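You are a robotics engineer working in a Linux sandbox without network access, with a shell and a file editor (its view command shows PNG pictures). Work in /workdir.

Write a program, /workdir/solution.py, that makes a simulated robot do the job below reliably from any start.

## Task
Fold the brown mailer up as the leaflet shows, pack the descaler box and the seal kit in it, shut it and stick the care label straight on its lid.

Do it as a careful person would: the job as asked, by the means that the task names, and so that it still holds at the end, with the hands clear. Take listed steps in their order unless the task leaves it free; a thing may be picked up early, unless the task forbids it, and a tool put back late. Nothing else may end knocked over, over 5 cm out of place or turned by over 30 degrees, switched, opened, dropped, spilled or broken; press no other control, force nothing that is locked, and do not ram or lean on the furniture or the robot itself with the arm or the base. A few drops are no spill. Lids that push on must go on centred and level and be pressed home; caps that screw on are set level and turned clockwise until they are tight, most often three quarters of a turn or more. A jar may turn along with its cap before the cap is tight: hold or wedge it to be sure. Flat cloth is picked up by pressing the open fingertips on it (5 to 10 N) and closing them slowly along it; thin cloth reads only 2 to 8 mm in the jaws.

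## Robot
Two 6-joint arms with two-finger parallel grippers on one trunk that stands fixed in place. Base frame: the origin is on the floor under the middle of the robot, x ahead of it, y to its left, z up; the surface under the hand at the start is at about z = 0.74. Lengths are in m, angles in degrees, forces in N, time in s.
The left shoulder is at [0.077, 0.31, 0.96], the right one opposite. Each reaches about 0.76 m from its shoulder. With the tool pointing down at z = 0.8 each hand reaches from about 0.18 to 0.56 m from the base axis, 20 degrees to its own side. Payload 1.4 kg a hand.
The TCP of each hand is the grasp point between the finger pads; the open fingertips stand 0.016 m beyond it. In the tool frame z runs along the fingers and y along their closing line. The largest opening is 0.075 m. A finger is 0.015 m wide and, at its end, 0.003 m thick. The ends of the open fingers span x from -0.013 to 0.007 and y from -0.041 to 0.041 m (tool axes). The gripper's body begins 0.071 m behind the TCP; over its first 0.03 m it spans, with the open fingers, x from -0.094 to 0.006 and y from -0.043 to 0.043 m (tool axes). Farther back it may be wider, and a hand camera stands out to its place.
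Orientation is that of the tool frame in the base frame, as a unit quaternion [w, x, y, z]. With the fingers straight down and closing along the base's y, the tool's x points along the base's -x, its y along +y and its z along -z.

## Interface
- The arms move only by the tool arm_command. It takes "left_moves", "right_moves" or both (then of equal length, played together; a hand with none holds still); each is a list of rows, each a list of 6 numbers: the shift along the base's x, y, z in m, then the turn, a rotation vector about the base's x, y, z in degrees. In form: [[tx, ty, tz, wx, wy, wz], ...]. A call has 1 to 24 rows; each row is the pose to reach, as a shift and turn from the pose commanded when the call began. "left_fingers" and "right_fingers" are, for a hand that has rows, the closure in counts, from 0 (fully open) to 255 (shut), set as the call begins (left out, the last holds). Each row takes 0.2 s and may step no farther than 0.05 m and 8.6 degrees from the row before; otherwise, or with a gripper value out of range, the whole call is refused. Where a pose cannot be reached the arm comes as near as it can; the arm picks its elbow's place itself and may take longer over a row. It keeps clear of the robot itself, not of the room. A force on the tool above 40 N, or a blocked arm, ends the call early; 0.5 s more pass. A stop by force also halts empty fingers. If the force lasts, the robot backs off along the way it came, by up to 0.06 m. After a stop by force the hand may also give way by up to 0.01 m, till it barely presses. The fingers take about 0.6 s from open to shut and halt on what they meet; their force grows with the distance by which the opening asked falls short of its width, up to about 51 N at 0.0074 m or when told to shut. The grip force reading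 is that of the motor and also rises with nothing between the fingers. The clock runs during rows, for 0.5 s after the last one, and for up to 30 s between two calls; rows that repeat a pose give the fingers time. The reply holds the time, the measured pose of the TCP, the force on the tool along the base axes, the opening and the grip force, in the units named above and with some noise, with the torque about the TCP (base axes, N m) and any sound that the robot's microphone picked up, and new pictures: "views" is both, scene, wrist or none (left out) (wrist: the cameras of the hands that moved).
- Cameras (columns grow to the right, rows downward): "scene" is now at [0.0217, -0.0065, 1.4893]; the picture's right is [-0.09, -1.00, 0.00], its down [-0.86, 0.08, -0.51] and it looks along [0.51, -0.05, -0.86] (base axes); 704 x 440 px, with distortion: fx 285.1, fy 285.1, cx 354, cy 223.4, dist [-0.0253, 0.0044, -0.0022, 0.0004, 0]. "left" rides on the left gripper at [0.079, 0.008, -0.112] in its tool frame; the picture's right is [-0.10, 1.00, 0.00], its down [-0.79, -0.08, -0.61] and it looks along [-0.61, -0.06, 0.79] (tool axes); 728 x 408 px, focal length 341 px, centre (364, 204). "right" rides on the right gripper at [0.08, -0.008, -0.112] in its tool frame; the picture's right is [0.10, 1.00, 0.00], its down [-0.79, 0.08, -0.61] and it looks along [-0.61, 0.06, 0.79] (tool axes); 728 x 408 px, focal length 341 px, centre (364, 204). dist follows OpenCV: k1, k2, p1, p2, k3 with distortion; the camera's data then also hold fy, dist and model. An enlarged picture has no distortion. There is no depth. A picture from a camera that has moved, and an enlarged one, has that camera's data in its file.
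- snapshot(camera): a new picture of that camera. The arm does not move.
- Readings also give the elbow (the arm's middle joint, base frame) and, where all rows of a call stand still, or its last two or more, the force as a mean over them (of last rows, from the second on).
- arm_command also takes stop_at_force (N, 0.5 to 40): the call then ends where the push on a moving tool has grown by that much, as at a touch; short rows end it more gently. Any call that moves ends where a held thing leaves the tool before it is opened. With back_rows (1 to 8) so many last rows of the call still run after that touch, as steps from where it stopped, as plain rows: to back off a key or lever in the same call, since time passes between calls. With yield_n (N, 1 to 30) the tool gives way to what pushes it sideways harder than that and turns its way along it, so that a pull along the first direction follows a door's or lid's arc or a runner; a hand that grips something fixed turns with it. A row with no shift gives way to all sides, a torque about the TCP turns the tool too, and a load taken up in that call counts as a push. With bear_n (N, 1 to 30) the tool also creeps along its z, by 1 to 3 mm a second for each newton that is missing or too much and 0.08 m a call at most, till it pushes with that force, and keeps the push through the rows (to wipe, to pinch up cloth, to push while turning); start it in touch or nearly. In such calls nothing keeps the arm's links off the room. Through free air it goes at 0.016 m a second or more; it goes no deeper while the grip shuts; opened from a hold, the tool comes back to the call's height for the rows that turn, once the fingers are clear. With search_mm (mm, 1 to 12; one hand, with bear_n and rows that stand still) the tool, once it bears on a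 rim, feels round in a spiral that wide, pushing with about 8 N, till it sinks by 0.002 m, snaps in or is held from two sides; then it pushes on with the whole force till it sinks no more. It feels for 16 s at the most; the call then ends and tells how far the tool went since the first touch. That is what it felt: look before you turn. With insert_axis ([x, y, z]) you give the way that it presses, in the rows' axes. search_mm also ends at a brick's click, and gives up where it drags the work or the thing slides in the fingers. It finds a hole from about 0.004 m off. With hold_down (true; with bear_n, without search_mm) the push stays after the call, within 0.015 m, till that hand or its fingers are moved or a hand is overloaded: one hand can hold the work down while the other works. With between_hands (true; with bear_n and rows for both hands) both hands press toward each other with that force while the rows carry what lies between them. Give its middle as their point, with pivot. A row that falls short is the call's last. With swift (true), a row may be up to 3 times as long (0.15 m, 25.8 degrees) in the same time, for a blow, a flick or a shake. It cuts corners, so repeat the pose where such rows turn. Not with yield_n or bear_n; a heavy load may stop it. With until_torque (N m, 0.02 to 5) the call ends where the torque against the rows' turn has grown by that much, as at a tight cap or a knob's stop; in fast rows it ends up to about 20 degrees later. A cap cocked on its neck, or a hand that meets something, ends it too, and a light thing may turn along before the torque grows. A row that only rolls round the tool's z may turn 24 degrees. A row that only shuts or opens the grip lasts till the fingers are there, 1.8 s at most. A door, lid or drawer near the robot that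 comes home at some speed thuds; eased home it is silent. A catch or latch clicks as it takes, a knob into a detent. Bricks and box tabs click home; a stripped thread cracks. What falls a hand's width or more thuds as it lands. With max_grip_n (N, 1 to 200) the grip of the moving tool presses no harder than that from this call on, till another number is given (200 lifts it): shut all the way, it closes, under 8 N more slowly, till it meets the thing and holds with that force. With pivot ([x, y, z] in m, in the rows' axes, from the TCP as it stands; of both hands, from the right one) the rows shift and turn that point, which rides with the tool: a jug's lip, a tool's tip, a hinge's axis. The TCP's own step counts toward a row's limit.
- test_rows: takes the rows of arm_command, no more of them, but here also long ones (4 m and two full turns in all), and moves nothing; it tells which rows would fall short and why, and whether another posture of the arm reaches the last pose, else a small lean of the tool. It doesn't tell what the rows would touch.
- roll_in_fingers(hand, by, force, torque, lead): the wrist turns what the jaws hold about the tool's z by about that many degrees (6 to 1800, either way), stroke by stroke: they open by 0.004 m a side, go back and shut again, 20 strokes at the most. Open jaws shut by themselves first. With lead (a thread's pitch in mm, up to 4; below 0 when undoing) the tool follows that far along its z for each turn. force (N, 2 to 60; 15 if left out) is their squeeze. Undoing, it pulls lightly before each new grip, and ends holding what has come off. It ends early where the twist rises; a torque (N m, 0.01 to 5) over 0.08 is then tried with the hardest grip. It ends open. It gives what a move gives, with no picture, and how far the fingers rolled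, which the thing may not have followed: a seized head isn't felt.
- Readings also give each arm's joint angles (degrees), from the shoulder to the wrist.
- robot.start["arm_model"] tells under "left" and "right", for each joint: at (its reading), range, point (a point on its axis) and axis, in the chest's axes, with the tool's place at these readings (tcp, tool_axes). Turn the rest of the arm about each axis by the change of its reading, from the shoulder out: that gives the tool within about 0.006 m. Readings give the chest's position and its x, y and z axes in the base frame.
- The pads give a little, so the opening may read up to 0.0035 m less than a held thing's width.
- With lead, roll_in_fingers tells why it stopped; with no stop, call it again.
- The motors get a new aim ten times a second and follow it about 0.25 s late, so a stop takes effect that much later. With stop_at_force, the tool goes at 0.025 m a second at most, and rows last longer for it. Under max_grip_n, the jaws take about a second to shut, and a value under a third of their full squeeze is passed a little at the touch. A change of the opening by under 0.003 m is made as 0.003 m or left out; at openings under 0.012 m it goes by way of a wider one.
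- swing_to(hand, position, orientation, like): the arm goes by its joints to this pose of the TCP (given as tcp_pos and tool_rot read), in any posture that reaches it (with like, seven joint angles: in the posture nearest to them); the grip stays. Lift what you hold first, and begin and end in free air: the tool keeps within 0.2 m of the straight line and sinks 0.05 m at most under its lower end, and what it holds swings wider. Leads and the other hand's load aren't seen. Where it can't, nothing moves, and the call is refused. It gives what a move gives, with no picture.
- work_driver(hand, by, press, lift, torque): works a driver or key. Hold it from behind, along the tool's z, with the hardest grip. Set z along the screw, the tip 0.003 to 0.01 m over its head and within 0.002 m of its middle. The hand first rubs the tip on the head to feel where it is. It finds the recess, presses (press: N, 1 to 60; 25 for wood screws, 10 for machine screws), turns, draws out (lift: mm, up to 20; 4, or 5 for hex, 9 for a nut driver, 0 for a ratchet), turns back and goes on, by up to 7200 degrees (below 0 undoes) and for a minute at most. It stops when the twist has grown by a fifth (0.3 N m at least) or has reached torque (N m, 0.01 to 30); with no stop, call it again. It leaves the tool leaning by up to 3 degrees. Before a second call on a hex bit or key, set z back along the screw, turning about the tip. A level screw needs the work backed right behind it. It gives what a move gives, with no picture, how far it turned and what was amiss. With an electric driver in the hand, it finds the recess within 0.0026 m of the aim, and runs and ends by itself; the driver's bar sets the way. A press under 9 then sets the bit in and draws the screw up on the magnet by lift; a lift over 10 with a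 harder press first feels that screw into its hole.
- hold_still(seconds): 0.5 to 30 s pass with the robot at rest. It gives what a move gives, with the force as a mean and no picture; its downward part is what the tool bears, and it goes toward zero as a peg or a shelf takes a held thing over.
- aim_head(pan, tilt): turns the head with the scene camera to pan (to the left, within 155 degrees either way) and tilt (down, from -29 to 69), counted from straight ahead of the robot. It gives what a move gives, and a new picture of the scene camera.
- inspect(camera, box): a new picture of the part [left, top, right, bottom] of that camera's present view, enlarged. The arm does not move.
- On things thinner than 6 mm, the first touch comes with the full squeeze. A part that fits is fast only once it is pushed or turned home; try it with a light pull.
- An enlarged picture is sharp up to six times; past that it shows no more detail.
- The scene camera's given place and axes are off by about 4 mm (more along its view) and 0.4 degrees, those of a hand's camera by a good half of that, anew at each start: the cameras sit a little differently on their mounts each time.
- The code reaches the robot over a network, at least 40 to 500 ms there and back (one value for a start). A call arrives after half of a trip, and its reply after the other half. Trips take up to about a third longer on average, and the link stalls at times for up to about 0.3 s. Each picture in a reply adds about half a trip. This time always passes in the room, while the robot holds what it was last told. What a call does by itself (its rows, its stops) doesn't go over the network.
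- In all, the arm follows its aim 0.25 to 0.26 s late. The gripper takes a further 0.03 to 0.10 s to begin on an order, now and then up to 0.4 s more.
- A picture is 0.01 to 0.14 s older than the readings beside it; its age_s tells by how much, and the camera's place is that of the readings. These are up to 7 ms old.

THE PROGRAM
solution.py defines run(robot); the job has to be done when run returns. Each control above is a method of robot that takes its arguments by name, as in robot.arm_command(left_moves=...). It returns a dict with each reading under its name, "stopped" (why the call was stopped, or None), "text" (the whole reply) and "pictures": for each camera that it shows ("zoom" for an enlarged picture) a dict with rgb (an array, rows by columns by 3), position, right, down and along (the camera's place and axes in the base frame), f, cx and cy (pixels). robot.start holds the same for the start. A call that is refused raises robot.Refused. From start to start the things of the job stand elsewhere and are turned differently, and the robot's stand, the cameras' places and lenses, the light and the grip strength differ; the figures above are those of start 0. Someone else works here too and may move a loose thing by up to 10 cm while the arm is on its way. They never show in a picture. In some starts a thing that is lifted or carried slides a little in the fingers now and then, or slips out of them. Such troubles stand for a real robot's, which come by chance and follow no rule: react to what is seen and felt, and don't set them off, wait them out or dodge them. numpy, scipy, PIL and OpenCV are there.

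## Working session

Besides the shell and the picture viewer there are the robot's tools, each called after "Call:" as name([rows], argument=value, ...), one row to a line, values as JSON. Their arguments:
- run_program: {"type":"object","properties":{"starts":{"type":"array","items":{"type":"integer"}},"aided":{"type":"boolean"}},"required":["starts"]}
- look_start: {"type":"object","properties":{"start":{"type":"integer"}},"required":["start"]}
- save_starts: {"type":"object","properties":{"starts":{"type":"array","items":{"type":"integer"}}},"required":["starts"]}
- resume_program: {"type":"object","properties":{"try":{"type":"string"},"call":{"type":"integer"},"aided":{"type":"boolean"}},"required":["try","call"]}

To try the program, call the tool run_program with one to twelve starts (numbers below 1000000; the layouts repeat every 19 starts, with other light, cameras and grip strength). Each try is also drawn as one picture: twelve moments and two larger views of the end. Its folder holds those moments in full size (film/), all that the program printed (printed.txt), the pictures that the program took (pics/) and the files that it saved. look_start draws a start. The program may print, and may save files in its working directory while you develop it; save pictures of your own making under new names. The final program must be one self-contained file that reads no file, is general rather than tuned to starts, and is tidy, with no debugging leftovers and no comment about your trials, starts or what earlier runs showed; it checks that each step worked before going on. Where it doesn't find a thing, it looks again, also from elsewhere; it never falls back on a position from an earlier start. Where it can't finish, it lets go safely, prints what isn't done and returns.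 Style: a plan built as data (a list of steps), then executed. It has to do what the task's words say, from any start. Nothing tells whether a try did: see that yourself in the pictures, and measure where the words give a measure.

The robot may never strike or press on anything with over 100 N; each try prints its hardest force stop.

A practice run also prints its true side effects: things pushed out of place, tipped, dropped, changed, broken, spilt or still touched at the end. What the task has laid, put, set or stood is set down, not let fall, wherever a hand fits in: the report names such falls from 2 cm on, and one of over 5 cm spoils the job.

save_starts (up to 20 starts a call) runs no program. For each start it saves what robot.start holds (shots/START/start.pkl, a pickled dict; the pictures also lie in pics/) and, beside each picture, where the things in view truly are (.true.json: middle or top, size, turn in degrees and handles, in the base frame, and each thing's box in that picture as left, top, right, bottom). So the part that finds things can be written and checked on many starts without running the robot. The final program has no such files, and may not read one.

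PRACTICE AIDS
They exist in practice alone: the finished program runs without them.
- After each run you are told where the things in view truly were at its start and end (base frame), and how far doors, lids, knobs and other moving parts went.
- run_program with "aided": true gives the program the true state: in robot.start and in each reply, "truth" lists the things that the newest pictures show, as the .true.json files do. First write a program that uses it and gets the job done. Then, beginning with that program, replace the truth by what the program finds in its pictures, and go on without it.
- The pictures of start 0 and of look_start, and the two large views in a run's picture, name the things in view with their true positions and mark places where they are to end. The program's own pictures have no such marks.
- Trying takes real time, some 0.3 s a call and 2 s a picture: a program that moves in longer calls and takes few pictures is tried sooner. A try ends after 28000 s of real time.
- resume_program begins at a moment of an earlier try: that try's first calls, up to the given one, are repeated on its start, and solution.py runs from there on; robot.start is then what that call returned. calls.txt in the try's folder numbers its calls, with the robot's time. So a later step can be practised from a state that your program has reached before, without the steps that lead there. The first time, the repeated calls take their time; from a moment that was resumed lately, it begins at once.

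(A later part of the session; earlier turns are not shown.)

Call:
run_program(starts=[752,771,790,722,741,724,732,740,736,723,729,731])

```text
start 752: the program ran to its end; ended at 1425 s after 560 calls; force stops 0; side effects: none; picture: runs/136_start752/film.png
truly, at the start (base frame, m): brown mailer middle [0.279, 0.106, 0.741], turned -106.0 degrees; descaler box middle [0.337, 0.342, 0.758], turned -89.0 degrees; brown mailer inside top [0.283, 0.105, 0.742], turned -106.0 degrees; seal kit middle [0.421, 0.347, 0.758], turned -84.0 degrees; care label middle [0.308, -0.315, 0.815], turned -71.0 degrees; brown mailer right outer wall middle [0.249, 0.001, 0.741], turned to -0.0 degrees (shut 90.0, open 0.0); brown mailer right wall top middle [0.241, -0.03, 0.741], turned to -0.0 degrees (shut 90.0, open 0.0); brown mailer right back ear middle [0.323, -0.008, 0.741], turned to -0.0 degrees (shut 90.0, open 0.0); brown mailer right inner wall middle [0.232, -0.059, 0.741], turned to -0.0 degrees (shut 90.0, open 0.0); brown mailer right front ear middle [0.182, 0.032, 0.741], turned to 0.0 degrees (shut 90.0, open 0.0); brown mailer left inner wall middle [0.326, 0.272, 0.741], turned to -0.0 degrees (shut 90.0, open 0.0); brown mailer left wall top middle [0.318, 0.242, 0.741], turned to -0.1 degrees (shut 90.0, open 0.0); brown mailer right lid wing middle [0.397, -0.025, 0.741], turned to -0.0 degrees (shut 90.0, open 0.0); brown mailer back wall middle [0.352, 0.086, 0.741], turned to -0.0 degrees (shut 90.0, open 0.0); brown mailer left front ear middle [0.236, 0.221, 0.741], turned to -0.0 degrees (shut 90.0, open 0.0); brown mailer left outer wall middle [0.309, 0.212, 0.741], turned to 0.0 degrees (shut 90.0, open 0.0)
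truly, at the end (base frame, m): brown mailer middle [0.391, 0.055, 0.741], turned -74.0 degrees; seal kit middle [0.385, 0.082, 0.751], turned -165.0 degrees; care label middle [0.396, 0.035, 0.798], turned -75.0 degrees; care set board middle [0.377, 0.386, 0.744], turned -87.0 degrees; label feeder middle [0.365, -0.296, 0.777], turned -71.0 degrees; trim ring middle [0.481, 0.52, 0.758], turned -90.0 degrees; trim ring middle [0.481, 0.59, 0.758], turned -90.0 degrees; panel dial middle [0.529, 0.52, 0.756], turned -90.0 degrees; panel dial rack middle [0.521, 0.555, 0.749], turned -90.0 degrees; panel dial middle [0.529, 0.59, 0.756], turned -90.0 degrees; display bezel middle [0.569, 0.555, 0.753], turned -90.0 degrees; brown mailer left wall top middle [0.369, 0.13, 0.799], turned to 95.1 degrees (shut 90.0, open 0.0); brown mailer left outer wall middle [0.368, 0.132, 0.77], turned to 89.6 degrees (shut 90.0, open 0.0); brown mailer left front ear middle [0.343, 0.122, 0.768], turned to 89.9 degrees (shut 90.0, open 0.0); brown mailer left inner wall middle [0.369, 0.127, 0.77], turned to 84.2 degrees (shut 90.0, open 0.0); brown mailer left lid wing middle [0.372, 0.121, 0.776], turned to 98.1 degrees (shut 90.0, open 0.0)
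truly, parts that move: brown mailer right outer wall turns from 90 (shut) to 0 (open) degrees: -0 at the start, -0.6 to 90.5 on the way, 89.6 at the end; brown mailer right wall top turns from 90 (shut) to 0 (open) degrees: -0 at the start, -0 to 102.8 on the way, 94.9 at the end; brown mailer right back ear turns from 90 (shut) to 0 (open) degrees: -0 at the start, -27.6 to 167 on the way, 89.6 at the end; brown mailer right inner wall turns from 90 (shut) to 0 (open) degrees: -0 at the start, -0 to 104.9 on the way, 84.3 at the end; brown mailer right front ear turns from 90 (shut) to 0 (open) degrees: 0 at the start, -21.4 to 159.6 on the way, 89.4 at the end; brown mailer left inner wall turns from 90 (shut) to 0 (open) degrees: -0 at the start, -0 to 108.7 on the way, 84.2 at the end; brown mailer left wall top turns from 90 (shut) to 0 (open) degrees: -0.1 at the start, -0.1 to 99.6 on the way, 95.1 at the end; brown mailer right lid wing turns from 90 (shut) to 0 (open) degrees: -0 at the start, -37.4 to 171.9 on the way, 97.9 at the end
The mailer is folded, packed, shut and labelled.

start 771: the program ran to its end; ended at 524 s after 221 calls; force stops 0; side effects: none; picture: runs/136_start771/film.png
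truly, at the start (base frame, m): brown mailer middle [0.279, 0.106, 0.741], turned -106.0 degrees; descaler box middle [0.337, 0.342, 0.758], turned -89.0 degrees; brown mailer inside top [0.283, 0.105, 0.742], turned -106.0 degrees; seal kit middle [0.421, 0.347, 0.758], turned -84.0 degrees; care label middle [0.308, -0.315, 0.815], turned -71.0 degrees; brown mailer left wall top middle [0.318, 0.242, 0.741], turned to -0.1 degrees (shut 90.0, open 0.0); brown mailer right wall top middle [0.241, -0.03, 0.741], turned to -0.0 degrees (shut 90.0, open 0.0); brown mailer left outer wall middle [0.309, 0.212, 0.741], turned to 0.0 degrees (shut 90.0, open 0.0); brown mailer left inner wall middle [0.326, 0.272, 0.741], turned to -0.0 degrees (shut 90.0, open 0.0); brown mailer right inner wall middle [0.232, -0.059, 0.741], turned to -0.0 degrees (shut 90.0, open 0.0); brown mailer right outer wall middle [0.249, 0.001, 0.741], turned to -0.0 degrees (shut 90.0, open 0.0); brown mailer right back ear middle [0.323, -0.008, 0.741], turned to -0.0 degrees (shut 90.0, open 0.0); brown mailer left front ear middle [0.236, 0.221, 0.741], turned to -0.0 degrees (shut 90.0, open 0.0); brown mailer left back ear middle [0.376, 0.181, 0.741], turned to 0.0 degrees (shut 90.0, open 0.0); brown mailer right front ear middle [0.182, 0.032, 0.741], turned to 0.0 degrees (shut 90.0, open 0.0); care set board middle [0.379, 0.344, 0.745], turned -87.0 degrees
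truly, at the end (base frame, m): brown mailer middle [0.323, 0.067, 0.741], turned -107.0 degrees; descaler box middle [0.332, 0.38, 0.757], turned -90.0 degrees; brown mailer inside top [0.327, 0.066, 0.742], turned -107.0 degrees; seal kit middle [0.416, 0.384, 0.757], turned -85.0 degrees; care label middle [0.308, -0.315, 0.815], turned -71.0 degrees; care set board middle [0.374, 0.382, 0.744], turned -88.0 degrees; label feeder middle [0.365, -0.296, 0.777], turned -71.0 degrees; trim ring middle [0.481, 0.52, 0.758], turned -90.0 degrees; trim ring middle [0.481, 0.59, 0.758], turned -90.0 degrees; panel dial middle [0.529, 0.52, 0.756], turned -90.0 degrees; brown mailer left inner wall middle [0.374, 0.23, 0.751], turned to 10.9 degrees (shut 90.0, open 0.0); panel dial rack middle [0.521, 0.555, 0.749], turned -90.0 degrees; panel dial middle [0.529, 0.59, 0.756], turned -90.0 degrees; brown mailer left wall top middle [0.366, 0.202, 0.742], turned to 7.3 degrees (shut 90.0, open 0.0); brown mailer left front ear middle [0.283, 0.183, 0.741], turned to 0.0 degrees (shut 90.0, open 0.0); display bezel middle [0.569, 0.555, 0.753], turned -90.0 degrees
truly, parts that move: brown mailer left wall top turns from 90 (shut) to 0 (open) degrees: -0.1 at the start, -0.1 to 21.4 on the way, 7.3 at the end; brown mailer right wall top turns from 90 (shut) to 0 (open) degrees: -0 at the start, -0 to -0 on the way, -0 at the end; brown mailer left outer wall turns from 90 (shut) to 0 (open) degrees: 0 at the start, 0 to 0.8 on the way, 0.3 at the end; brown mailer left inner wall turns from 90 (shut) to 0 (open) degrees: -0 at the start, -0 to 28.3 on the way, 10.9 at the end; brown mailer right inner wall turns from 90 (shut) to 0 (open) degrees: -0 at the start, -0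 to -0 on the way, -0 at the end; brown mailer right outer wall turns from 90 (shut) to 0 (open) degrees: -0 at the start, -0 to -0 on the way, 0 at the end; brown mailer right back ear turns from 90 (shut) to 0 (open) degrees: -0 at the start, -0 to 0.2 on the way, 0.2 at the end; brown mailer left front ear turns from 90 (shut) to 0 (open) degrees: -0 at the start, -0 to -0 on the way, 0 at the end
Trying again to pry up the right side flap, as a hand fell short of its path.
Trying again to pry up the right side flap, as a hand fell short of its path.
Stopped, as a hand fell short of its path. Not done: pry up the right side flap; pry up the front wall; pry up the right lid wing; raise the lid; fold up the back wall; straighten the right lid wing; make room for folding the walls; fold up the front wall; fold in the right back ear; fold in the right front ear; fold in the left back ear; fold in the left front ear; set the back wall upright; roll the left side wall; roll the right side wall; make room for packing and shutting; pack the descaler box; pack the seal kit; square the goods in the tray; turn the left lid wing forward; fold in the left lid wing; turn the right lid wing forward; fold in the right lid wing; crease the tuck flap; shut the lid; stick the label on the lid; press the label on; take the hands away.

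start 790: the program ran to its end; ended at 1393 s after 557 calls; force stops 0; side effects: none; picture: runs/136_start790/film.png
truly, at the start (base frame, m): brown mailer middle [0.279, 0.106, 0.741], turned -106.0 degrees; descaler box middle [0.337, 0.342, 0.758], turned -89.0 degrees; brown mailer inside top [0.283, 0.105, 0.742], turned -106.0 degrees; seal kit middle [0.421, 0.347, 0.758], turned -84.0 degrees; care label middle [0.308, -0.315, 0.815], turned -71.0 degrees; brown mailer right wall top middle [0.241, -0.03, 0.741], turned to -0.0 degrees (shut 90.0, open 0.0); brown mailer right outer wall middle [0.249, 0.001, 0.741], turned to -0.0 degrees (shut 90.0, open 0.0); brown mailer right back ear middle [0.323, -0.008, 0.741], turned to -0.0 degrees (shut 90.0, open 0.0); brown mailer right inner wall middle [0.232, -0.059, 0.741], turned to -0.0 degrees (shut 90.0, open 0.0); brown mailer right front ear middle [0.182, 0.032, 0.741], turned to 0.0 degrees (shut 90.0, open 0.0); brown mailer right lid wing middle [0.397, -0.025, 0.741], turned to -0.0 degrees (shut 90.0, open 0.0); brown mailer back wall middle [0.352, 0.086, 0.741], turned to -0.0 degrees (shut 90.0, open 0.0); brown mailer front wall middle [0.207, 0.127, 0.741], turned to 0.0 degrees (shut 90.0, open 0.0); brown mailer lid middle [0.423, 0.066, 0.741], turned to -0.0 degrees (shut 90.0, open 0.0); brown mailer left inner wall middle [0.326, 0.272, 0.741], turned to -0.0 degrees (shut 90.0, open 0.0); brown mailer left wall top middle [0.318, 0.242, 0.741], turned to -0.1 degrees (shut 90.0, open 0.0)
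truly, at the end (base frame, m): brown mailer middle [0.406, 0.071, 0.741], turned -74.0 degrees; seal kit middle [0.4, 0.098, 0.751], turned -164.0 degrees; care label middle [0.413, 0.052, 0.798], turned -75.0 degrees; care set board middle [0.375, 0.381, 0.744], turned -88.0 degrees; label feeder middle [0.365, -0.296, 0.777], turned -71.0 degrees; trim ring middle [0.481, 0.52, 0.758], turned -90.0 degrees; trim ring middle [0.481, 0.59, 0.758], turned -90.0 degrees; panel dial middle [0.529, 0.52, 0.756], turned -90.0 degrees; panel dial rack middle [0.521, 0.555, 0.749], turned -90.0 degrees; panel dial middle [0.529, 0.59, 0.756], turned -90.0 degrees; display bezel middle [0.569, 0.555, 0.753], turned -90.0 degrees; brown mailer left wall top middle [0.384, 0.147, 0.799], turned to 95.9 degrees (shut 90.0, open 0.0); brown mailer left outer wall middle [0.384, 0.149, 0.77], turned to 89.6 degrees (shut 90.0, open 0.0); brown mailer left front ear middle [0.359, 0.139, 0.768], turned to 89.9 degrees (shut 90.0, open 0.0); brown mailer left inner wall middle [0.385, 0.144, 0.77], turned to 83.4 degrees (shut 90.0, open 0.0); brown mailer left lid wing middle [0.387, 0.138, 0.776], turned to 97.9 degrees (shut 90.0, open 0.0)
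truly, parts that move: brown mailer right wall top turns from 90 (shut) to 0 (open) degrees: -0 at the start, -0 to 102.6 on the way, 94.7 at the end; brown mailer right outer wall turns from 90 (shut) to 0 (open) degrees: -0 at the start, -0.5 to 90.6 on the way, 89.6 at the end; brown mailer right back ear turns from 90 (shut) to 0 (open) degrees: -0 at the start, -27.5 to 169.5 on the way, 90 at the end; brown mailer right inner wall turns from 90 (shut) to 0 (open) degrees: -0 at the start, -0 to 109.9 on the way, 84.6 at the end; brown mailer right front ear turns from 90 (shut) to 0 (open) degrees: 0 at the start, -22.4 to 169 on the way, 89.8 at the end; brown mailer right lid wing turns from 90 (shut) to 0 (open) degrees: -0 at the start, -37.6 to 172 on the way, 97.8 at the end; brown mailer back wall turns from 90 (shut) to 0 (open) degrees: -0 at the start, -0.1 to 152.6 on the way, 91.1 at the end; brown mailer front wall turns from 90 (shut) to 0 (open) degrees: 0 at the start, 0 to 150.8 on the way, 89.3 at the end
The mailer is folded, packed, shut and labelled.

start 722: the program ran to its end; ended at 1272 s after 523 calls; force stops 0; side effects: none; picture: runs/136_start722/film.png
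truly, at the start (base frame, m): brown mailer middle [0.326, -0.061, 0.741], turned -56.0 degrees; descaler box middle [0.409, 0.203, 0.757], turned -75.0 degrees; brown mailer inside top [0.329, -0.058, 0.742], turned -56.0 degrees; seal kit middle [0.489, 0.228, 0.757], turned -70.0 degrees; care label middle [0.295, -0.404, 0.815], turned -91.0 degrees; brown mailer right front ear middle [0.32, -0.183, 0.741], turned to -0.0 degrees (shut 90.0, open 0.0); brown mailer right outer wall middle [0.387, -0.152, 0.741], turned to -0.0 degrees (shut 90.0, open 0.0); brown mailer right wall top middle [0.405, -0.178, 0.741], turned to -0.0 degrees (shut 90.0, open 0.0); brown mailer right inner wall middle [0.422, -0.203, 0.741], turned to -0.0 degrees (shut 90.0, open 0.0); brown mailer left back ear middle [0.331, 0.062, 0.741], turned to 0.0 degrees (shut 90.0, open 0.0); brown mailer left inner wall middle [0.229, 0.082, 0.741], turned to -0.0 degrees (shut 90.0, open 0.0); brown mailer left lid wing middle [0.397, 0.101, 0.741], turned to 0.0 degrees (shut 90.0, open 0.0); brown mailer left wall top middle [0.247, 0.056, 0.741], turned to -0.0 degrees (shut 90.0, open 0.0); brown mailer left outer wall middle [0.264, 0.03, 0.741], turned to -0.0 degrees (shut 90.0, open 0.0); brown mailer front wall middle [0.264, -0.102, 0.741], turned to 0.0 degrees (shut 90.0, open 0.0); brown mailer right back ear middle [0.441, -0.101, 0.741], turned to 0.0 degrees (shut 90.0, open 0.0)
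truly, at the end (base frame, m): brown mailer middle [0.401, -0.057, 0.741], turned -93.0 degrees; seal kit middle [0.401, -0.029, 0.751], turned -3.0 degrees; care label middle [0.4, -0.076, 0.798], turned -93.0 degrees; label feeder middle [0.355, -0.405, 0.777], turned -91.0 degrees; trim ring middle [0.481, 0.44, 0.758], turned -90.0 degrees; trim ring middle [0.481, 0.37, 0.758], turned -90.0 degrees; panel dial middle [0.529, 0.44, 0.756], turned -90.0 degrees; panel dial rack middle [0.521, 0.405, 0.749], turned -90.0 degrees; panel dial middle [0.529, 0.37, 0.756], turned -90.0 degrees; care set board middle [0.441, 0.246, 0.744], turned -73.0 degrees; display bezel middle [0.569, 0.405, 0.753], turned -90.0 degrees; brown mailer right wall top middle [0.397, -0.135, 0.799], turned to 89.0 degrees (shut 90.0, open 0.0); brown mailer right front ear middle [0.371, -0.134, 0.768], turned to 89.6 degrees (shut 90.0, open 0.0); brown mailer right outer wall middle [0.397, -0.138, 0.77], turned to 89.5 degrees (shut 90.0, open 0.0); brown mailer right inner wall middle [0.398, -0.133, 0.771], turned to 90.2 degrees (shut 90.0, open 0.0); brown mailer right lid wing middle [0.398, -0.126, 0.776], turned to 97.6 degrees (shut 90.0, open 0.0)
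truly, parts that move: brown mailer right front ear turns from 90 (shut) to 0 (open) degrees: -0 at the start, -28.6 to 169.3 on the way, 89.6 at the end; brown mailer right outer wall turns from 90 (shut) to 0 (open) degrees: -0 at the start, -0.1 to 90.5 on the way, 89.5 at the end; brown mailer right wall top turns from 90 (shut) to 0 (open) degrees: -0 at the start, -0 to 103 on the way, 89 at the end; brown mailer right inner wall turns from 90 (shut) to 0 (open) degrees: -0 at the start, -0 to 104.1 on the way, 90.2 at the end; brown mailer left back ear turns from 90 (shut) to 0 (open) degrees: 0 at the start, -28.1 to 165.8 on the way, 90 at the end; brown mailer left inner wall turns from 90 (shut) to 0 (open) degrees: -0 at the start, -0.5 to 108.1 on the way, 84.3 at the end; brown mailer left lid wing turns from 90 (shut) to 0 (open) degrees: 0 at the start, -4.5 to 171.9 on the way, 97.3 at the end; brown mailer left wall top turns from 90 (shut) to 0 (open) degrees: -0 at the start, -0.6 to 99.6 on the way, 95 at the end
The mailer is folded, packed, shut and labelled.

start 741: the program ran to its end; ended at 1404 s after 580 calls; force stops 0; side effects: none; picture: runs/136_start741/film.png
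truly, at the start (base frame, m): brown mailer middle [0.326, -0.061, 0.741], turned -56.0 degrees; descaler box middle [0.409, 0.203, 0.757], turned -75.0 degrees; brown mailer inside top [0.329, -0.058, 0.742], turned -56.0 degrees; seal kit middle [0.489, 0.228, 0.757], turned -70.0 degrees; care label middle [0.295, -0.404, 0.815], turned -91.0 degrees; brown mailer right front ear middle [0.32, -0.183, 0.741], turned to -0.0 degrees (shut 90.0, open 0.0); brown mailer right outer wall middle [0.387, -0.152, 0.741], turned to -0.0 degrees (shut 90.0, open 0.0); brown mailer right wall top middle [0.405, -0.178, 0.741], turned to -0.0 degrees (shut 90.0, open 0.0); brown mailer right inner wall middle [0.422, -0.203, 0.741], turned to -0.0 degrees (shut 90.0, open 0.0); brown mailer front wall middle [0.264, -0.102, 0.741], turned to 0.0 degrees (shut 90.0, open 0.0); brown mailer right back ear middle [0.441, -0.101, 0.741], turned to 0.0 degrees (shut 90.0, open 0.0); brown mailer back wall middle [0.388, -0.019, 0.741], turned to -0.0 degrees (shut 90.0, open 0.0); trim ring middle [0.481, 0.44, 0.758], turned -90.0 degrees; label feeder middle [0.355, -0.405, 0.777], turned -91.0 degrees; brown mailer right lid wing middle [0.502, -0.055, 0.741], turned to 0.0 degrees (shut 90.0, open 0.0); trim ring middle [0.481, 0.37, 0.758], turned -90.0 degrees
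truly, at the end (base frame, m): brown mailer middle [0.39, -0.053, 0.741], turned -78.0 degrees; seal kit middle [0.388, -0.026, 0.751], turned 11.0 degrees; care label middle [0.395, -0.071, 0.798], turned -79.0 degrees; label feeder middle [0.355, -0.405, 0.777], turned -91.0 degrees; trim ring middle [0.481, 0.44, 0.758], turned -90.0 degrees; trim ring middle [0.481, 0.37, 0.758], turned -90.0 degrees; panel dial middle [0.529, 0.44, 0.756], turned -90.0 degrees; panel dial rack middle [0.521, 0.405, 0.749], turned -90.0 degrees; panel dial middle [0.529, 0.37, 0.756], turned -90.0 degrees; care set board middle [0.44, 0.249, 0.744], turned -73.0 degrees; display bezel middle [0.569, 0.405, 0.753], turned -90.0 degrees; brown mailer right front ear middle [0.38, -0.135, 0.768], turned to 89.9 degrees (shut 90.0, open 0.0); brown mailer right wall top middle [0.406, -0.13, 0.799], turned to 92.5 degrees (shut 90.0, open 0.0); brown mailer right outer wall middle [0.407, -0.132, 0.77], turned to 89.6 degrees (shut 90.0, open 0.0); brown mailer right inner wall middle [0.406, -0.127, 0.771], turned to 86.7 degrees (shut 90.0, open 0.0); fascia middle [0.641, 0.5, 0.76], turned -90.0 degrees
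truly, parts that move: brown mailer right front ear turns from 90 (shut) to 0 (open) degrees: -0 at the start, -35.3 to 169.6 on the way, 89.9 at the end; brown mailer right outer wall turns from 90 (shut) to 0 (open) degrees: -0 at the start, -0.6 to 90.5 on the way, 89.6 at the end; brown mailer right wall top turns from 90 (shut) to 0 (open) degrees: -0 at the start, -0 to 103 on the way, 92.5 at the end; brown mailer right inner wall turns from 90 (shut) to 0 (open) degrees: -0 at the start, -0 to 107.3 on the way, 86.7 at the end; brown mailer front wall turns from 90 (shut) to 0 (open) degrees: 0 at the start, 0 to 155.2 on the way, 89.3 at the end; brown mailer right back ear turns from 90 (shut) to 0 (open) degrees: 0 at the start, -13.4 to 168.7 on the way, 90 at the end; brown mailer back wall turns from 90 (shut) to 0 (open) degrees: -0 at the start, -0 to 147.3 on the way, 91.1 at the end; brown mailer right lid wing turns from 90 (shut) to 0 (open) degrees: 0 at the start, -37.4 to 172 on the way, 97.9 at the end
The mailer is folded, packed, shut and labelled.

start 724: the program ran to its end; ended at 1313 s after 506 calls; force stops 0; side effects: none; picture: runs/136_start724/film.png
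truly, at the start (base frame, m): brown mailer middle [0.33, -0.107, 0.741], turned -94.0 degrees; descaler box middle [0.275, 0.246, 0.757], turned -111.0 degrees; brown mailer inside top [0.334, -0.107, 0.742], turned -94.0 degrees; seal kit middle [0.355, 0.22, 0.757], turned -106.0 degrees; care label middle [0.321, -0.427, 0.815], turned -99.0 degrees; brown mailer right outer wall middle [0.323, -0.217, 0.741], turned to -0.0 degrees (shut 90.0, open 0.0); brown mailer right wall top middle [0.32, -0.248, 0.741], turned to -0.0 degrees (shut 90.0, open 0.0); brown mailer left front ear middle [0.264, -0.004, 0.741], turned to -0.0 degrees (shut 90.0, open 0.0); brown mailer right inner wall middle [0.318, -0.278, 0.741], turned to -0.0 degrees (shut 90.0, open 0.0); brown mailer left wall top middle [0.34, 0.034, 0.741], turned to -0.0 degrees (shut 90.0, open 0.0); brown mailer right back ear middle [0.396, -0.21, 0.741], turned to 0.0 degrees (shut 90.0, open 0.0); brown mailer right front ear middle [0.25, -0.2, 0.741], turned to -0.0 degrees (shut 90.0, open 0.0); brown mailer left inner wall middle [0.342, 0.065, 0.741], turned to -0.0 degrees (shut 90.0, open 0.0); brown mailer left outer wall middle [0.338, 0.003, 0.741], turned to -0.0 degrees (shut 90.0, open 0.0); brown mailer front wall middle [0.256, -0.102, 0.741], turned to 0.0 degrees (shut 90.0, open 0.0); brown mailer back wall middle [0.405, -0.112, 0.741], turned to -0.0 degrees (shut 90.0, open 0.0)
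truly, at the end (base frame, m): brown mailer middle [0.386, -0.056, 0.741], turned -78.0 degrees; seal kit middle [0.379, -0.029, 0.751], turned -168.0 degrees; care label middle [0.39, -0.075, 0.798], turned -79.0 degrees; label feeder middle [0.381, -0.437, 0.777], turned -99.0 degrees; trim ring middle [0.481, 0.44, 0.758], turned -90.0 degrees; trim ring middle [0.481, 0.37, 0.758], turned -90.0 degrees; care set board middle [0.315, 0.233, 0.744], turned -108.0 degrees; panel dial middle [0.529, 0.44, 0.756], turned -90.0 degrees; panel dial rack middle [0.521, 0.405, 0.749], turned -90.0 degrees; panel dial middle [0.529, 0.37, 0.756], turned -90.0 degrees; display bezel middle [0.569, 0.405, 0.753], turned -90.0 degrees; brown mailer right wall top middle [0.403, -0.133, 0.799], turned to 88.0 degrees (shut 90.0, open 0.0); brown mailer right front ear middle [0.377, -0.138, 0.768], turned to 89.8 degrees (shut 90.0, open 0.0); brown mailer right outer wall middle [0.404, -0.135, 0.77], turned to 89.6 degrees (shut 90.0, open 0.0); brown mailer right inner wall middle [0.402, -0.13, 0.771], turned to 91.3 degrees (shut 90.0, open 0.0); fascia middle [0.641, 0.5, 0.76], turned -90.0 degrees
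truly, parts that move: brown mailer right outer wall turns from 90 (shut) to 0 (open) degrees: -0 at the start, -0.2 to 90.5 on the way, 89.6 at the end; brown mailer right wall top turns from 90 (shut) to 0 (open) degrees: -0 at the start, -0.1 to 102.3 on the way, 88 at the end; brown mailer left front ear turns from 90 (shut) to 0 (open) degrees: -0 at the start, -35.3 to 171.7 on the way, 89.9 at the end; brown mailer right inner wall turns from 90 (shut) to 0 (open) degrees: -0 at the start, -0 to 109.4 on the way, 91.3 at the end; brown mailer left wall top turns from 90 (shut) to 0 (open) degrees: -0 at the start, -0 to 98.6 on the way, 95.3 at the end; brown mailer right back ear turns from 90 (shut) to 0 (open) degrees: 0 at the start, -14.3 to 166.9 on the way, 90 at the end; brown mailer right front ear turns from 90 (shut) to 0 (open) degrees: -0 at the start, -35.2 to 168.4 on the way, 89.8 at the end; brown mailer left inner wall turns from 90 (shut) to 0 (open) degrees: -0 at the start, -0 to 110.6 on the way, 83.9 at the end
The mailer is folded, packed, shut and labelled.

start 732: the program ran to its end; ended at 1336 s after 557 calls; force stops 0; side effects: none; picture: runs/136_start732/film.png
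truly, at the start (base frame, m): brown mailer middle [0.319, -0.005, 0.741], turned -75.0 degrees; descaler box middle [0.353, 0.281, 0.757], turned -157.0 degrees; brown mailer inside top [0.323, -0.004, 0.742], turned -75.0 degrees; seal kit middle [0.389, 0.205, 0.757], turned -152.0 degrees; care label middle [0.416, -0.363, 0.815], turned -79.0 degrees; brown mailer left wall top middle [0.282, 0.132, 0.741], turned to -0.0 degrees (shut 90.0, open 0.0); brown mailer left outer wall middle [0.29, 0.101, 0.741], turned to -0.0 degrees (shut 90.0, open 0.0); brown mailer left back ear middle [0.364, 0.109, 0.741], turned to 0.0 degrees (shut 90.0, open 0.0); brown mailer left inner wall middle [0.274, 0.161, 0.741], turned to -0.0 degrees (shut 90.0, open 0.0); brown mailer left front ear middle [0.223, 0.071, 0.741], turned to -0.0 degrees (shut 90.0, open 0.0); brown mailer left lid wing middle [0.439, 0.125, 0.741], turned to 0.0 degrees (shut 90.0, open 0.0); care set board middle [0.371, 0.243, 0.744], turned -154.0 degrees; brown mailer back wall middle [0.392, 0.015, 0.741], turned to -0.0 degrees (shut 90.0, open 0.0); brown mailer right front ear middle [0.274, -0.119, 0.741], turned to -0.0 degrees (shut 90.0, open 0.0); brown mailer front wall middle [0.247, -0.024, 0.741], turned to 0.0 degrees (shut 90.0, open 0.0); brown mailer right outer wall middle [0.348, -0.111, 0.741], turned to -0.0 degrees (shut 90.0, open 0.0)
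truly, at the end (base frame, m): brown mailer middle [0.41, -0.028, 0.741], turned -79.0 degrees; seal kit middle [0.407, 0.0, 0.751], turned -169.0 degrees; care label middle [0.416, -0.043, 0.798], turned -81.0 degrees; trim ring middle [0.481, 0.49, 0.758], turned -90.0 degrees; trim ring middle [0.481, 0.42, 0.758], turned -90.0 degrees; care set board middle [0.36, 0.272, 0.744], turned -155.0 degrees; label feeder middle [0.475, -0.352, 0.777], turned -79.0 degrees; panel dial rack middle [0.521, 0.455, 0.749], turned -90.0 degrees; panel dial middle [0.529, 0.49, 0.756], turned -90.0 degrees; panel dial middle [0.529, 0.42, 0.756], turned -90.0 degrees; display bezel middle [0.569, 0.455, 0.753], turned -90.0 degrees; fascia middle [0.641, 0.55, 0.76], turned -90.0 degrees; brown mailer right front ear middle [0.398, -0.11, 0.768], turned to 89.9 degrees (shut 90.0, open 0.0); brown mailer right wall top middle [0.424, -0.106, 0.799], turned to 94.7 degrees (shut 90.0, open 0.0); brown mailer right outer wall middle [0.425, -0.108, 0.77], turned to 89.6 degrees (shut 90.0, open 0.0); brown mailer right inner wall middle [0.424, -0.103, 0.77], turned to 84.6 degrees (shut 90.0, open 0.0)
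truly, parts that move: brown mailer left wall top turns from 90 (shut) to 0 (open) degrees: -0 at the start, -0 to 97.4 on the way, 94.9 at the end; brown mailer left outer wall turns from 90 (shut) to 0 (open) degrees: -0 at the start, -0.6 to 90.7 on the way, 89.6 at the end; brown mailer left back ear turns from 90 (shut) to 0 (open) degrees: 0 at the start, -12.6 to 167.6 on the way, 90 at the end; brown mailer left inner wall turns from 90 (shut) to 0 (open) degrees: -0 at the start, -0 to 110.1 on the way, 84.4 at the end; brown mailer left front ear turns from 90 (shut) to 0 (open) degrees: -0 at the start, -31.4 to 169.2 on the way, 89.8 at the end; brown mailer left lid wing turns from 90 (shut) to 0 (open) degrees: 0 at the start, -4.8 to 172 on the way, 97.6 at the end; brown mailer back wall turns from 90 (shut) to 0 (open) degrees: -0 at the start, -0 to 146.9 on the way, 91.1 at the end; brown mailer right front ear turns from 90 (shut) to 0 (open) degrees: -0 at the start, -31.4 to 169.9 on the way, 89.9 at the end
The mailer is folded, packed, shut and labelled.

start 740: the program ran to its end; ended at 1350 s after 520 calls; force stops 0; side effects: none; picture: runs/136_start740/film.png
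truly, at the start (base frame, m): brown mailer middle [0.341, -0.009, 0.741], turned -100.0 degrees; descaler box middle [0.336, 0.233, 0.759], turned 49.0 degrees; brown mailer inside top [0.345, -0.009, 0.742], turned -100.0 degrees; seal kit middle [0.27, 0.285, 0.758], turned 54.0 degrees; care label middle [0.313, -0.463, 0.815], turned -55.0 degrees; brown mailer left inner wall middle [0.372, 0.16, 0.741], turned to -0.0 degrees (shut 90.0, open 0.0); brown mailer right outer wall middle [0.321, -0.117, 0.741], turned to -0.0 degrees (shut 90.0, open 0.0); brown mailer right wall top middle [0.316, -0.148, 0.741], turned to 0.0 degrees (shut 90.0, open 0.0); brown mailer left wall top middle [0.366, 0.13, 0.741], turned to -0.1 degrees (shut 90.0, open 0.0); brown mailer right inner wall middle [0.31, -0.178, 0.741], turned to 0.0 degrees (shut 90.0, open 0.0); brown mailer right front ear middle [0.251, -0.092, 0.741], turned to -0.0 degrees (shut 90.0, open 0.0); brown mailer left outer wall middle [0.361, 0.1, 0.741], turned to -0.0 degrees (shut 90.0, open 0.0); brown mailer right back ear middle [0.395, -0.118, 0.741], turned to -0.0 degrees (shut 90.0, open 0.0); brown mailer left front ear middle [0.287, 0.101, 0.741], turned to 0.0 degrees (shut 90.0, open 0.0); care set board middle [0.303, 0.259, 0.745], turned 52.0 degrees; brown mailer left back ear middle [0.431, 0.075, 0.741], turned to -0.0 degrees (shut 90.0, open 0.0)
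truly, at the end (base frame, m): brown mailer middle [0.403, -0.054, 0.741], turned -75.0 degrees; seal kit middle [0.399, -0.026, 0.751], turned 15.0 degrees; care label middle [0.406, -0.072, 0.798], turned -75.0 degrees; label feeder middle [0.362, -0.428, 0.777], turned -55.0 degrees; care set board middle [0.28, 0.277, 0.744], turned 52.0 degrees; trim ring middle [0.481, 0.44, 0.758], turned -90.0 degrees; trim ring middle [0.481, 0.37, 0.758], turned -90.0 degrees; panel dial middle [0.529, 0.44, 0.756], turned -90.0 degrees; panel dial rack middle [0.521, 0.405, 0.749], turned -90.0 degrees; panel dial middle [0.529, 0.37, 0.756], turned -90.0 degrees; display bezel middle [0.569, 0.405, 0.753], turned -90.0 degrees; brown mailer right front ear middle [0.397, -0.136, 0.768], turned to 89.9 degrees (shut 90.0, open 0.0); brown mailer right wall top middle [0.423, -0.13, 0.799], turned to 91.0 degrees (shut 90.0, open 0.0); fascia middle [0.641, 0.5, 0.76], turned -90.0 degrees; brown mailer right outer wall middle [0.424, -0.132, 0.77], turned to 89.6 degrees (shut 90.0, open 0.0); brown mailer right inner wall middle [0.422, -0.127, 0.771], turned to 88.3 degrees (shut 90.0, open 0.0)
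truly, parts that move: brown mailer left inner wall turns from 90 (shut) to 0 (open) degrees: -0 at the start, -0 to 107.5 on the way, 88.4 at the end; brown mailer right outer wall turns from 90 (shut) to 0 (open) degrees: -0 at the start, -0.4 to 90.5 on the way, 89.6 at the end; brown mailer right wall top turns from 90 (shut) to 0 (open) degrees: 0 at the start, 0 to 102.7 on the way, 91 at the end; brown mailer left wall top turns from 90 (shut) to 0 (open) degrees: -0.1 at the start, -0.1 to 100.5 on the way, 90.9 at the end; brown mailer right inner wall turns from 90 (shut) to 0 (open) degrees: 0 at the start, 0 to 109.8 on the way, 88.3 at the end; brown mailer right front ear turns from 90 (shut) to 0 (open) degrees: -0 at the start, -32.8 to 171.4 on the way, 89.9 at the end; brown mailer left outer wall turns from 90 (shut) to 0 (open) degrees: -0 at the start, -0.5 to 90.7 on the way, 89.6 at the end; brown mailer right back ear turns from 90 (shut) to 0 (open) degrees: -0 at the start, -13 to 166.1 on the way, 90 at the end
The mailer is folded, packed, shut and labelled.

start 736: the program ran to its end; ended at 1289 s after 511 calls; force stops 0; side effects: none; picture: runs/136_start736/film.png
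truly, at the start (base frame, m): brown mailer middle [0.319, -0.082, 0.741], turned -91.0 degrees; descaler box middle [0.352, 0.183, 0.757], turned -109.0 degrees; brown mailer inside top [0.323, -0.082, 0.742], turned -91.0 degrees; seal kit middle [0.433, 0.159, 0.757], turned -104.0 degrees; care label middle [0.389, -0.513, 0.815], turned -55.0 degrees; brown mailer left front ear middle [0.248, 0.018, 0.741], turned to -0.0 degrees (shut 90.0, open 0.0); brown mailer left outer wall middle [0.321, 0.028, 0.741], turned to -0.0 degrees (shut 90.0, open 0.0); brown mailer left wall top middle [0.322, 0.06, 0.741], turned to -0.0 degrees (shut 90.0, open 0.0); brown mailer left inner wall middle [0.323, 0.09, 0.741], turned to -0.0 degrees (shut 90.0, open 0.0); brown mailer right outer wall middle [0.317, -0.192, 0.741], turned to -0.0 degrees (shut 90.0, open 0.0); brown mailer right front ear middle [0.244, -0.178, 0.741], turned to -0.0 degrees (shut 90.0, open 0.0); brown mailer right wall top middle [0.316, -0.223, 0.741], turned to -0.0 degrees (shut 90.0, open 0.0); brown mailer right inner wall middle [0.316, -0.253, 0.741], turned to -0.0 degrees (shut 90.0, open 0.0); brown mailer right back ear middle [0.39, -0.181, 0.741], turned to 0.0 degrees (shut 90.0, open 0.0); brown mailer front wall middle [0.245, -0.08, 0.741], turned to 0.0 degrees (shut 90.0, open 0.0); brown mailer left back ear middle [0.394, 0.015, 0.741], turned to 0.0 degrees (shut 90.0, open 0.0)
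truly, at the end (base frame, m): brown mailer middle [0.417, -0.062, 0.741], turned -77.0 degrees; seal kit middle [0.41, -0.035, 0.751], turned 12.0 degrees; care label middle [0.422, -0.081, 0.799], turned -78.0 degrees; label feeder middle [0.438, -0.478, 0.777], turned -55.0 degrees; trim ring middle [0.481, 0.39, 0.758], turned -90.0 degrees; trim ring middle [0.481, 0.32, 0.758], turned -90.0 degrees; panel dial middle [0.529, 0.39, 0.756], turned -90.0 degrees; panel dial rack middle [0.521, 0.355, 0.749], turned -90.0 degrees; panel dial middle [0.529, 0.32, 0.756], turned -90.0 degrees; display bezel middle [0.569, 0.355, 0.753], turned -90.0 degrees; care set board middle [0.392, 0.171, 0.744], turned -107.0 degrees; brown mailer right front ear middle [0.409, -0.144, 0.768], turned to 89.8 degrees (shut 90.0, open 0.0); brown mailer right wall top middle [0.435, -0.138, 0.799], turned to 94.6 degrees (shut 90.0, open 0.0); brown mailer right outer wall middle [0.435, -0.141, 0.77], turned to 89.6 degrees (shut 90.0, open 0.0); fascia middle [0.641, 0.45, 0.76], turned -90.0 degrees; brown mailer right inner wall middle [0.434, -0.136, 0.77], turned to 84.7 degrees (shut 90.0, open 0.0)
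truly, parts that move: brown mailer left front ear turns from 90 (shut) to 0 (open) degrees: -0 at the start, -48.8 to 170.5 on the way, 89.9 at the end; brown mailer left outer wall turns from 90 (shut) to 0 (open) degrees: -0 at the start, -0.3 to 90.5 on the way, 89.6 at the end; brown mailer left wall top turns from 90 (shut) to 0 (open) degrees: -0 at the start, -0 to 99.9 on the way, 94.6 at the end; brown mailer left inner wall turns from 90 (shut) to 0 (open) degrees: -0 at the start, -0 to 108.2 on the way, 84.6 at the end; brown mailer right outer wall turns from 90 (shut) to 0 (open) degrees: -0 at the start, -0.1 to 90.5 on the way, 89.6 at the end; brown mailer right front ear turns from 90 (shut) to 0 (open) degrees: -0 at the start, -48.8 to 166.6 on the way, 89.8 at the end; brown mailer right wall top turns from 90 (shut) to 0 (open) degrees: -0 at the start, -0 to 103.2 on the way, 94.6 at the end; brown mailer right inner wall turns from 90 (shut) to 0 (open) degrees: -0 at the start, -0 to 107.2 on the way, 84.7 at the end
The mailer is folded, packed, shut and labelled.

start 723: the program ran to its end; ended at 1308 s after 488 calls; force stops 0; side effects: none; picture: runs/136_start723/film.png
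truly, at the start (base frame, m): brown mailer middle [0.408, -0.038, 0.741], turned -104.0 degrees; descaler box middle [0.562, 0.267, 0.757], turned 16.0 degrees; brown mailer inside top [0.412, -0.039, 0.742], turned -104.0 degrees; seal kit middle [0.535, 0.347, 0.757], turned 21.0 degrees; care label middle [0.431, -0.333, 0.815], turned -98.0 degrees; brown mailer right front ear middle [0.314, -0.116, 0.741], turned to -0.0 degrees (shut 90.0, open 0.0); brown mailer right outer wall middle [0.382, -0.145, 0.741], turned to -0.0 degrees (shut 90.0, open 0.0); brown mailer right wall top middle [0.375, -0.176, 0.741], turned to -0.0 degrees (shut 90.0, open 0.0); brown mailer right inner wall middle [0.368, -0.205, 0.741], turned to -0.0 degrees (shut 90.0, open 0.0); brown mailer front wall middle [0.336, -0.021, 0.741], turned to 0.0 degrees (shut 90.0, open 0.0); brown mailer right back ear middle [0.456, -0.151, 0.741], turned to 0.0 degrees (shut 90.0, open 0.0); brown mailer back wall middle [0.481, -0.056, 0.741], turned to -0.0 degrees (shut 90.0, open 0.0); brown mailer left front ear middle [0.36, 0.074, 0.741], turned to -0.0 degrees (shut 90.0, open 0.0); brown mailer right lid wing middle [0.531, -0.165, 0.741], turned to 0.0 degrees (shut 90.0, open 0.0); brown mailer left outer wall middle [0.434, 0.069, 0.741], turned to -0.0 degrees (shut 90.0, open 0.0); brown mailer lid middle [0.553, -0.073, 0.741], turned to -0.0 degrees (shut 90.0, open 0.0)
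truly, at the end (base frame, m): brown mailer middle [0.402, 0.0, 0.741], turned -78.0 degrees; seal kit middle [0.399, 0.026, 0.751], turned 12.0 degrees; care label middle [0.405, -0.018, 0.798], turned -78.0 degrees; label feeder middle [0.491, -0.342, 0.777], turned -98.0 degrees; trim ring middle [0.581, 0.47, 0.758], turned -90.0 degrees; trim ring middle [0.581, 0.54, 0.758], turned -90.0 degrees; care set board middle [0.548, 0.307, 0.744], turned 19.0 degrees; panel dial rack middle [0.621, 0.505, 0.749], turned -90.0 degrees; panel dial middle [0.629, 0.47, 0.756], turned -90.0 degrees; panel dial middle [0.629, 0.54, 0.756], turned -90.0 degrees; brown mailer left wall top middle [0.386, 0.077, 0.799], turned to 91.0 degrees (shut 90.0, open 0.0); brown mailer right front ear middle [0.393, -0.083, 0.768], turned to 90.0 degrees (shut 90.0, open 0.0); brown mailer right wall top middle [0.419, -0.077, 0.799], turned to 90.2 degrees (shut 90.0, open 0.0); display bezel middle [0.669, 0.505, 0.753], turned -90.0 degrees; brown mailer left outer wall middle [0.385, 0.079, 0.77], turned to 89.6 degrees (shut 90.0, open 0.0); brown mailer left front ear middle [0.36, 0.071, 0.768], turned to 89.9 degrees (shut 90.0, open 0.0)
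truly, parts that move: brown mailer right front ear turns from 90 (shut) to 0 (open) degrees: -0 at the start, -28 to 171.1 on the way, 90 at the end; brown mailer right outer wall turns from 90 (shut) to 0 (open) degrees: -0 at the start, -0.4 to 90.5 on the way, 89.6 at the end; brown mailer right wall top turns from 90 (shut) to 0 (open) degrees: -0 at the start, -0 to 102.5 on the way, 90.2 at the end; brown mailer right inner wall turns from 90 (shut) to 0 (open) degrees: -0 at the start, -0 to 105.9 on the way, 89 at the end; brown mailer front wall turns from 90 (shut) to 0 (open) degrees: 0 at the start, 0 to 153.6 on the way, 89.3 at the end; brown mailer right back ear turns from 90 (shut) to 0 (open) degrees: 0 at the start, -12.6 to 167.3 on the way, 90 at the end; brown mailer back wall turns from 90 (shut) to 0 (open) degrees: -0 at the start, -0 to 146.9 on the way, 91.1 at the end; brown mailer left front ear turns from 90 (shut) to 0 (open) degrees: -0 at the start, -28.1 to 170.7 on the way, 89.9 at the end
The mailer is folded, packed, shut and labelled.

start 729: the program ran to its end; ended at 1269 s after 472 calls; force stops 0; side effects: none; picture: runs/136_start729/film.png
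truly, at the start (base frame, m): brown mailer middle [0.383, -0.033, 0.741], turned -57.0 degrees; descaler box middle [0.499, 0.327, 0.757], turned 82.0 degrees; brown mailer inside top [0.387, -0.031, 0.742], turned -57.0 degrees; seal kit middle [0.415, 0.335, 0.757], turned 88.0 degrees; care label middle [0.389, -0.364, 0.815], turned -62.0 degrees; brown mailer left inner wall middle [0.289, 0.11, 0.741], turned to -0.0 degrees (shut 90.0, open 0.0); brown mailer left wall top middle [0.306, 0.085, 0.741], turned to -0.0 degrees (shut 90.0, open 0.0); brown mailer left outer wall middle [0.323, 0.059, 0.741], turned to -0.0 degrees (shut 90.0, open 0.0); brown mailer left back ear middle [0.39, 0.089, 0.741], turned to 0.0 degrees (shut 90.0, open 0.0); brown mailer left front ear middle [0.268, 0.009, 0.741], turned to -0.0 degrees (shut 90.0, open 0.0); label feeder middle [0.442, -0.336, 0.777], turned -62.0 degrees; brown mailer left lid wing middle [0.456, 0.127, 0.741], turned to 0.0 degrees (shut 90.0, open 0.0); brown mailer back wall middle [0.446, 0.008, 0.741], turned to -0.0 degrees (shut 90.0, open 0.0); brown mailer front wall middle [0.321, -0.074, 0.741], turned to 0.0 degrees (shut 90.0, open 0.0); brown mailer lid middle [0.508, 0.049, 0.741], turned to -0.0 degrees (shut 90.0, open 0.0); care set board middle [0.457, 0.331, 0.744], turned 85.0 degrees
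truly, at the end (base frame, m): brown mailer middle [0.412, 0.011, 0.741], turned -71.0 degrees; seal kit middle [0.405, 0.037, 0.751], turned 19.0 degrees; care label middle [0.42, -0.009, 0.798], turned -73.0 degrees; label feeder middle [0.442, -0.336, 0.777], turned -62.0 degrees; care set board middle [0.457, 0.331, 0.744], turned 85.0 degrees; trim ring middle [0.581, 0.47, 0.758], turned -90.0 degrees; trim ring middle [0.581, 0.54, 0.758], turned -90.0 degrees; panel dial rack middle [0.621, 0.505, 0.749], turned -90.0 degrees; panel dial middle [0.629, 0.47, 0.756], turned -90.0 degrees; panel dial middle [0.629, 0.54, 0.756], turned -90.0 degrees; brown mailer left wall top middle [0.386, 0.085, 0.799], turned to 92.7 degrees (shut 90.0, open 0.0); brown mailer left outer wall middle [0.386, 0.088, 0.77], turned to 89.6 degrees (shut 90.0, open 0.0); brown mailer left inner wall middle [0.387, 0.083, 0.771], turned to 86.6 degrees (shut 90.0, open 0.0); brown mailer left front ear middle [0.361, 0.077, 0.768], turned to 89.9 degrees (shut 90.0, open 0.0); brown mailer left lid wing middle [0.39, 0.077, 0.776], turned to 98.5 degrees (shut 90.0, open 0.0); display bezel middle [0.669, 0.505, 0.753], turned -90.0 degrees
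truly, parts that move: brown mailer left inner wall turns from 90 (shut) to 0 (open) degrees: -0 at the start, -0 to 108.8 on the way, 86.6 at the end; brown mailer left wall top turns from 90 (shut) to 0 (open) degrees: -0 at the start, -0 to 96.6 on the way, 92.7 at the end; brown mailer left outer wall turns from 90 (shut) to 0 (open) degrees: -0 at the start, -0.6 to 90.7 on the way, 89.6 at the end; brown mailer left back ear turns from 90 (shut) to 0 (open) degrees: 0 at the start, -13.2 to 167.7 on the way, 90 at the end; brown mailer left front ear turns from 90 (shut) to 0 (open) degrees: -0 at the start, -26.1 to 169.1 on the way, 89.9 at the end; brown mailer left lid wing turns from 90 (shut) to 0 (open) degrees: 0 at the start, -3.9 to 172 on the way, 98.5 at the end; brown mailer back wall turns from 90 (shut) to 0 (open) degrees: -0 at the start, -0 to 147.2 on the way, 91.1 at the end; brown mailer front wall turns from 90 (shut) to 0 (open) degrees: 0 at the start, 0 to 152.1 on the way, 89.3 at the end
The mailer is folded, packed, shut and labelled.

start 731: the program ran to its end; ended at 1259 s after 534 calls; force stops 0; side effects: none; picture: runs/136_start731/film.png
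truly, at the start (base frame, m): brown mailer middle [0.472, -0.019, 0.741], turned 130.0 degrees; descaler box middle [0.483, 0.251, 0.757], turned 53.0 degrees; brown mailer inside top [0.469, -0.022, 0.742], turned 130.0 degrees; seal kit middle [0.414, 0.298, 0.757], turned 58.0 degrees; care label middle [0.521, -0.323, 0.815], turned -98.0 degrees; brown mailer lid middle [0.358, -0.115, 0.741], turned to -0.0 degrees (shut 90.0, open 0.0); brown mailer tuck flap middle [0.304, -0.161, 0.741], turned to -0.0 degrees (shut 90.0, open 0.0); brown mailer right inner wall middle [0.361, 0.112, 0.741], turned to -0.0 degrees (shut 90.0, open 0.0); brown mailer right lid wing middle [0.298, -0.044, 0.741], turned to 0.0 degrees (shut 90.0, open 0.0); brown mailer right wall top middle [0.381, 0.089, 0.741], turned to -0.0 degrees (shut 90.0, open 0.0); brown mailer back wall middle [0.415, -0.068, 0.741], turned to -0.0 degrees (shut 90.0, open 0.0); brown mailer right outer wall middle [0.401, 0.065, 0.741], turned to -0.0 degrees (shut 90.0, open 0.0); brown mailer left lid wing middle [0.419, -0.187, 0.741], turned to 0.0 degrees (shut 90.0, open 0.0); brown mailer right back ear middle [0.353, 0.009, 0.741], turned to 0.0 degrees (shut 90.0, open 0.0); brown mailer left back ear middle [0.48, -0.141, 0.741], turned to 0.0 degrees (shut 90.0, open 0.0); brown mailer right front ear middle [0.465, 0.103, 0.741], turned to -0.0 degrees (shut 90.0, open 0.0)
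truly, at the end (base frame, m): brown mailer middle [0.401, -0.016, 0.741], turned -86.0 degrees; seal kit middle [0.402, 0.011, 0.751], turned 4.0 degrees; care label middle [0.407, -0.036, 0.798], turned -85.0 degrees; care set board middle [0.449, 0.274, 0.744], turned 56.0 degrees; trim ring middle [0.581, 0.49, 0.758], turned -90.0 degrees; trim ring middle [0.581, 0.42, 0.758], turned -90.0 degrees; label feeder middle [0.58, -0.331, 0.777], turned -98.0 degrees; panel dial rack middle [0.621, 0.455, 0.749], turned -90.0 degrees; panel dial middle [0.629, 0.49, 0.756], turned -90.0 degrees; panel dial middle [0.629, 0.42, 0.756], turned -90.0 degrees; brown mailer right wall top middle [0.407, -0.095, 0.799], turned to 87.8 degrees (shut 90.0, open 0.0); brown mailer right front ear middle [0.38, -0.096, 0.768], turned to 89.4 degrees (shut 90.0, open 0.0); brown mailer right outer wall middle [0.407, -0.097, 0.77], turned to 89.5 degrees (shut 90.0, open 0.0); brown mailer right inner wall middle [0.407, -0.092, 0.771], turned to 91.5 degrees (shut 90.0, open 0.0); brown mailer right lid wing middle [0.407, -0.087, 0.776], turned to 93.0 degrees (shut 90.0, open 0.0); display bezel middle [0.669, 0.455, 0.753], turned -90.0 degrees
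truly, parts that move: brown mailer lid turns from 90 (shut) to 0 (open) degrees: -0 at the start, -8.6 to 91.5 on the way, 91.5 at the end; brown mailer tuck flap turns from 90 (shut) to 0 (open) degrees: -0 at the start, -6.1 to 121.3 on the way, 88.1 at the end; brown mailer right inner wall turns from 90 (shut) to 0 (open) degrees: -0 at the start, -0 to 107.8 on the way, 91.5 at the end; brown mailer right lid wing turns from 90 (shut) to 0 (open) degrees: 0 at the start, -37.3 to 172 on the way, 93 at the end; brown mailer right wall top turns from 90 (shut) to 0 (open) degrees: -0 at the start, -0 to 102.7 on the way, 87.8 at the end; brown mailer back wall turns from 90 (shut) to 0 (open) degrees: -0 at the start, -0 to 146.6 on the way, 91.1 at the end; brown mailer right outer wall turns from 90 (shut) to 0 (open) degrees: -0 at the start, -0.3 to 90.5 on the way, 89.5 at the end; brown mailer left lid wing turns from 90 (shut) to 0 (open) degrees: 0 at the start, -4.7 to 172 on the way, 93 at the end
The mailer is folded, packed, shut and labelled.
```

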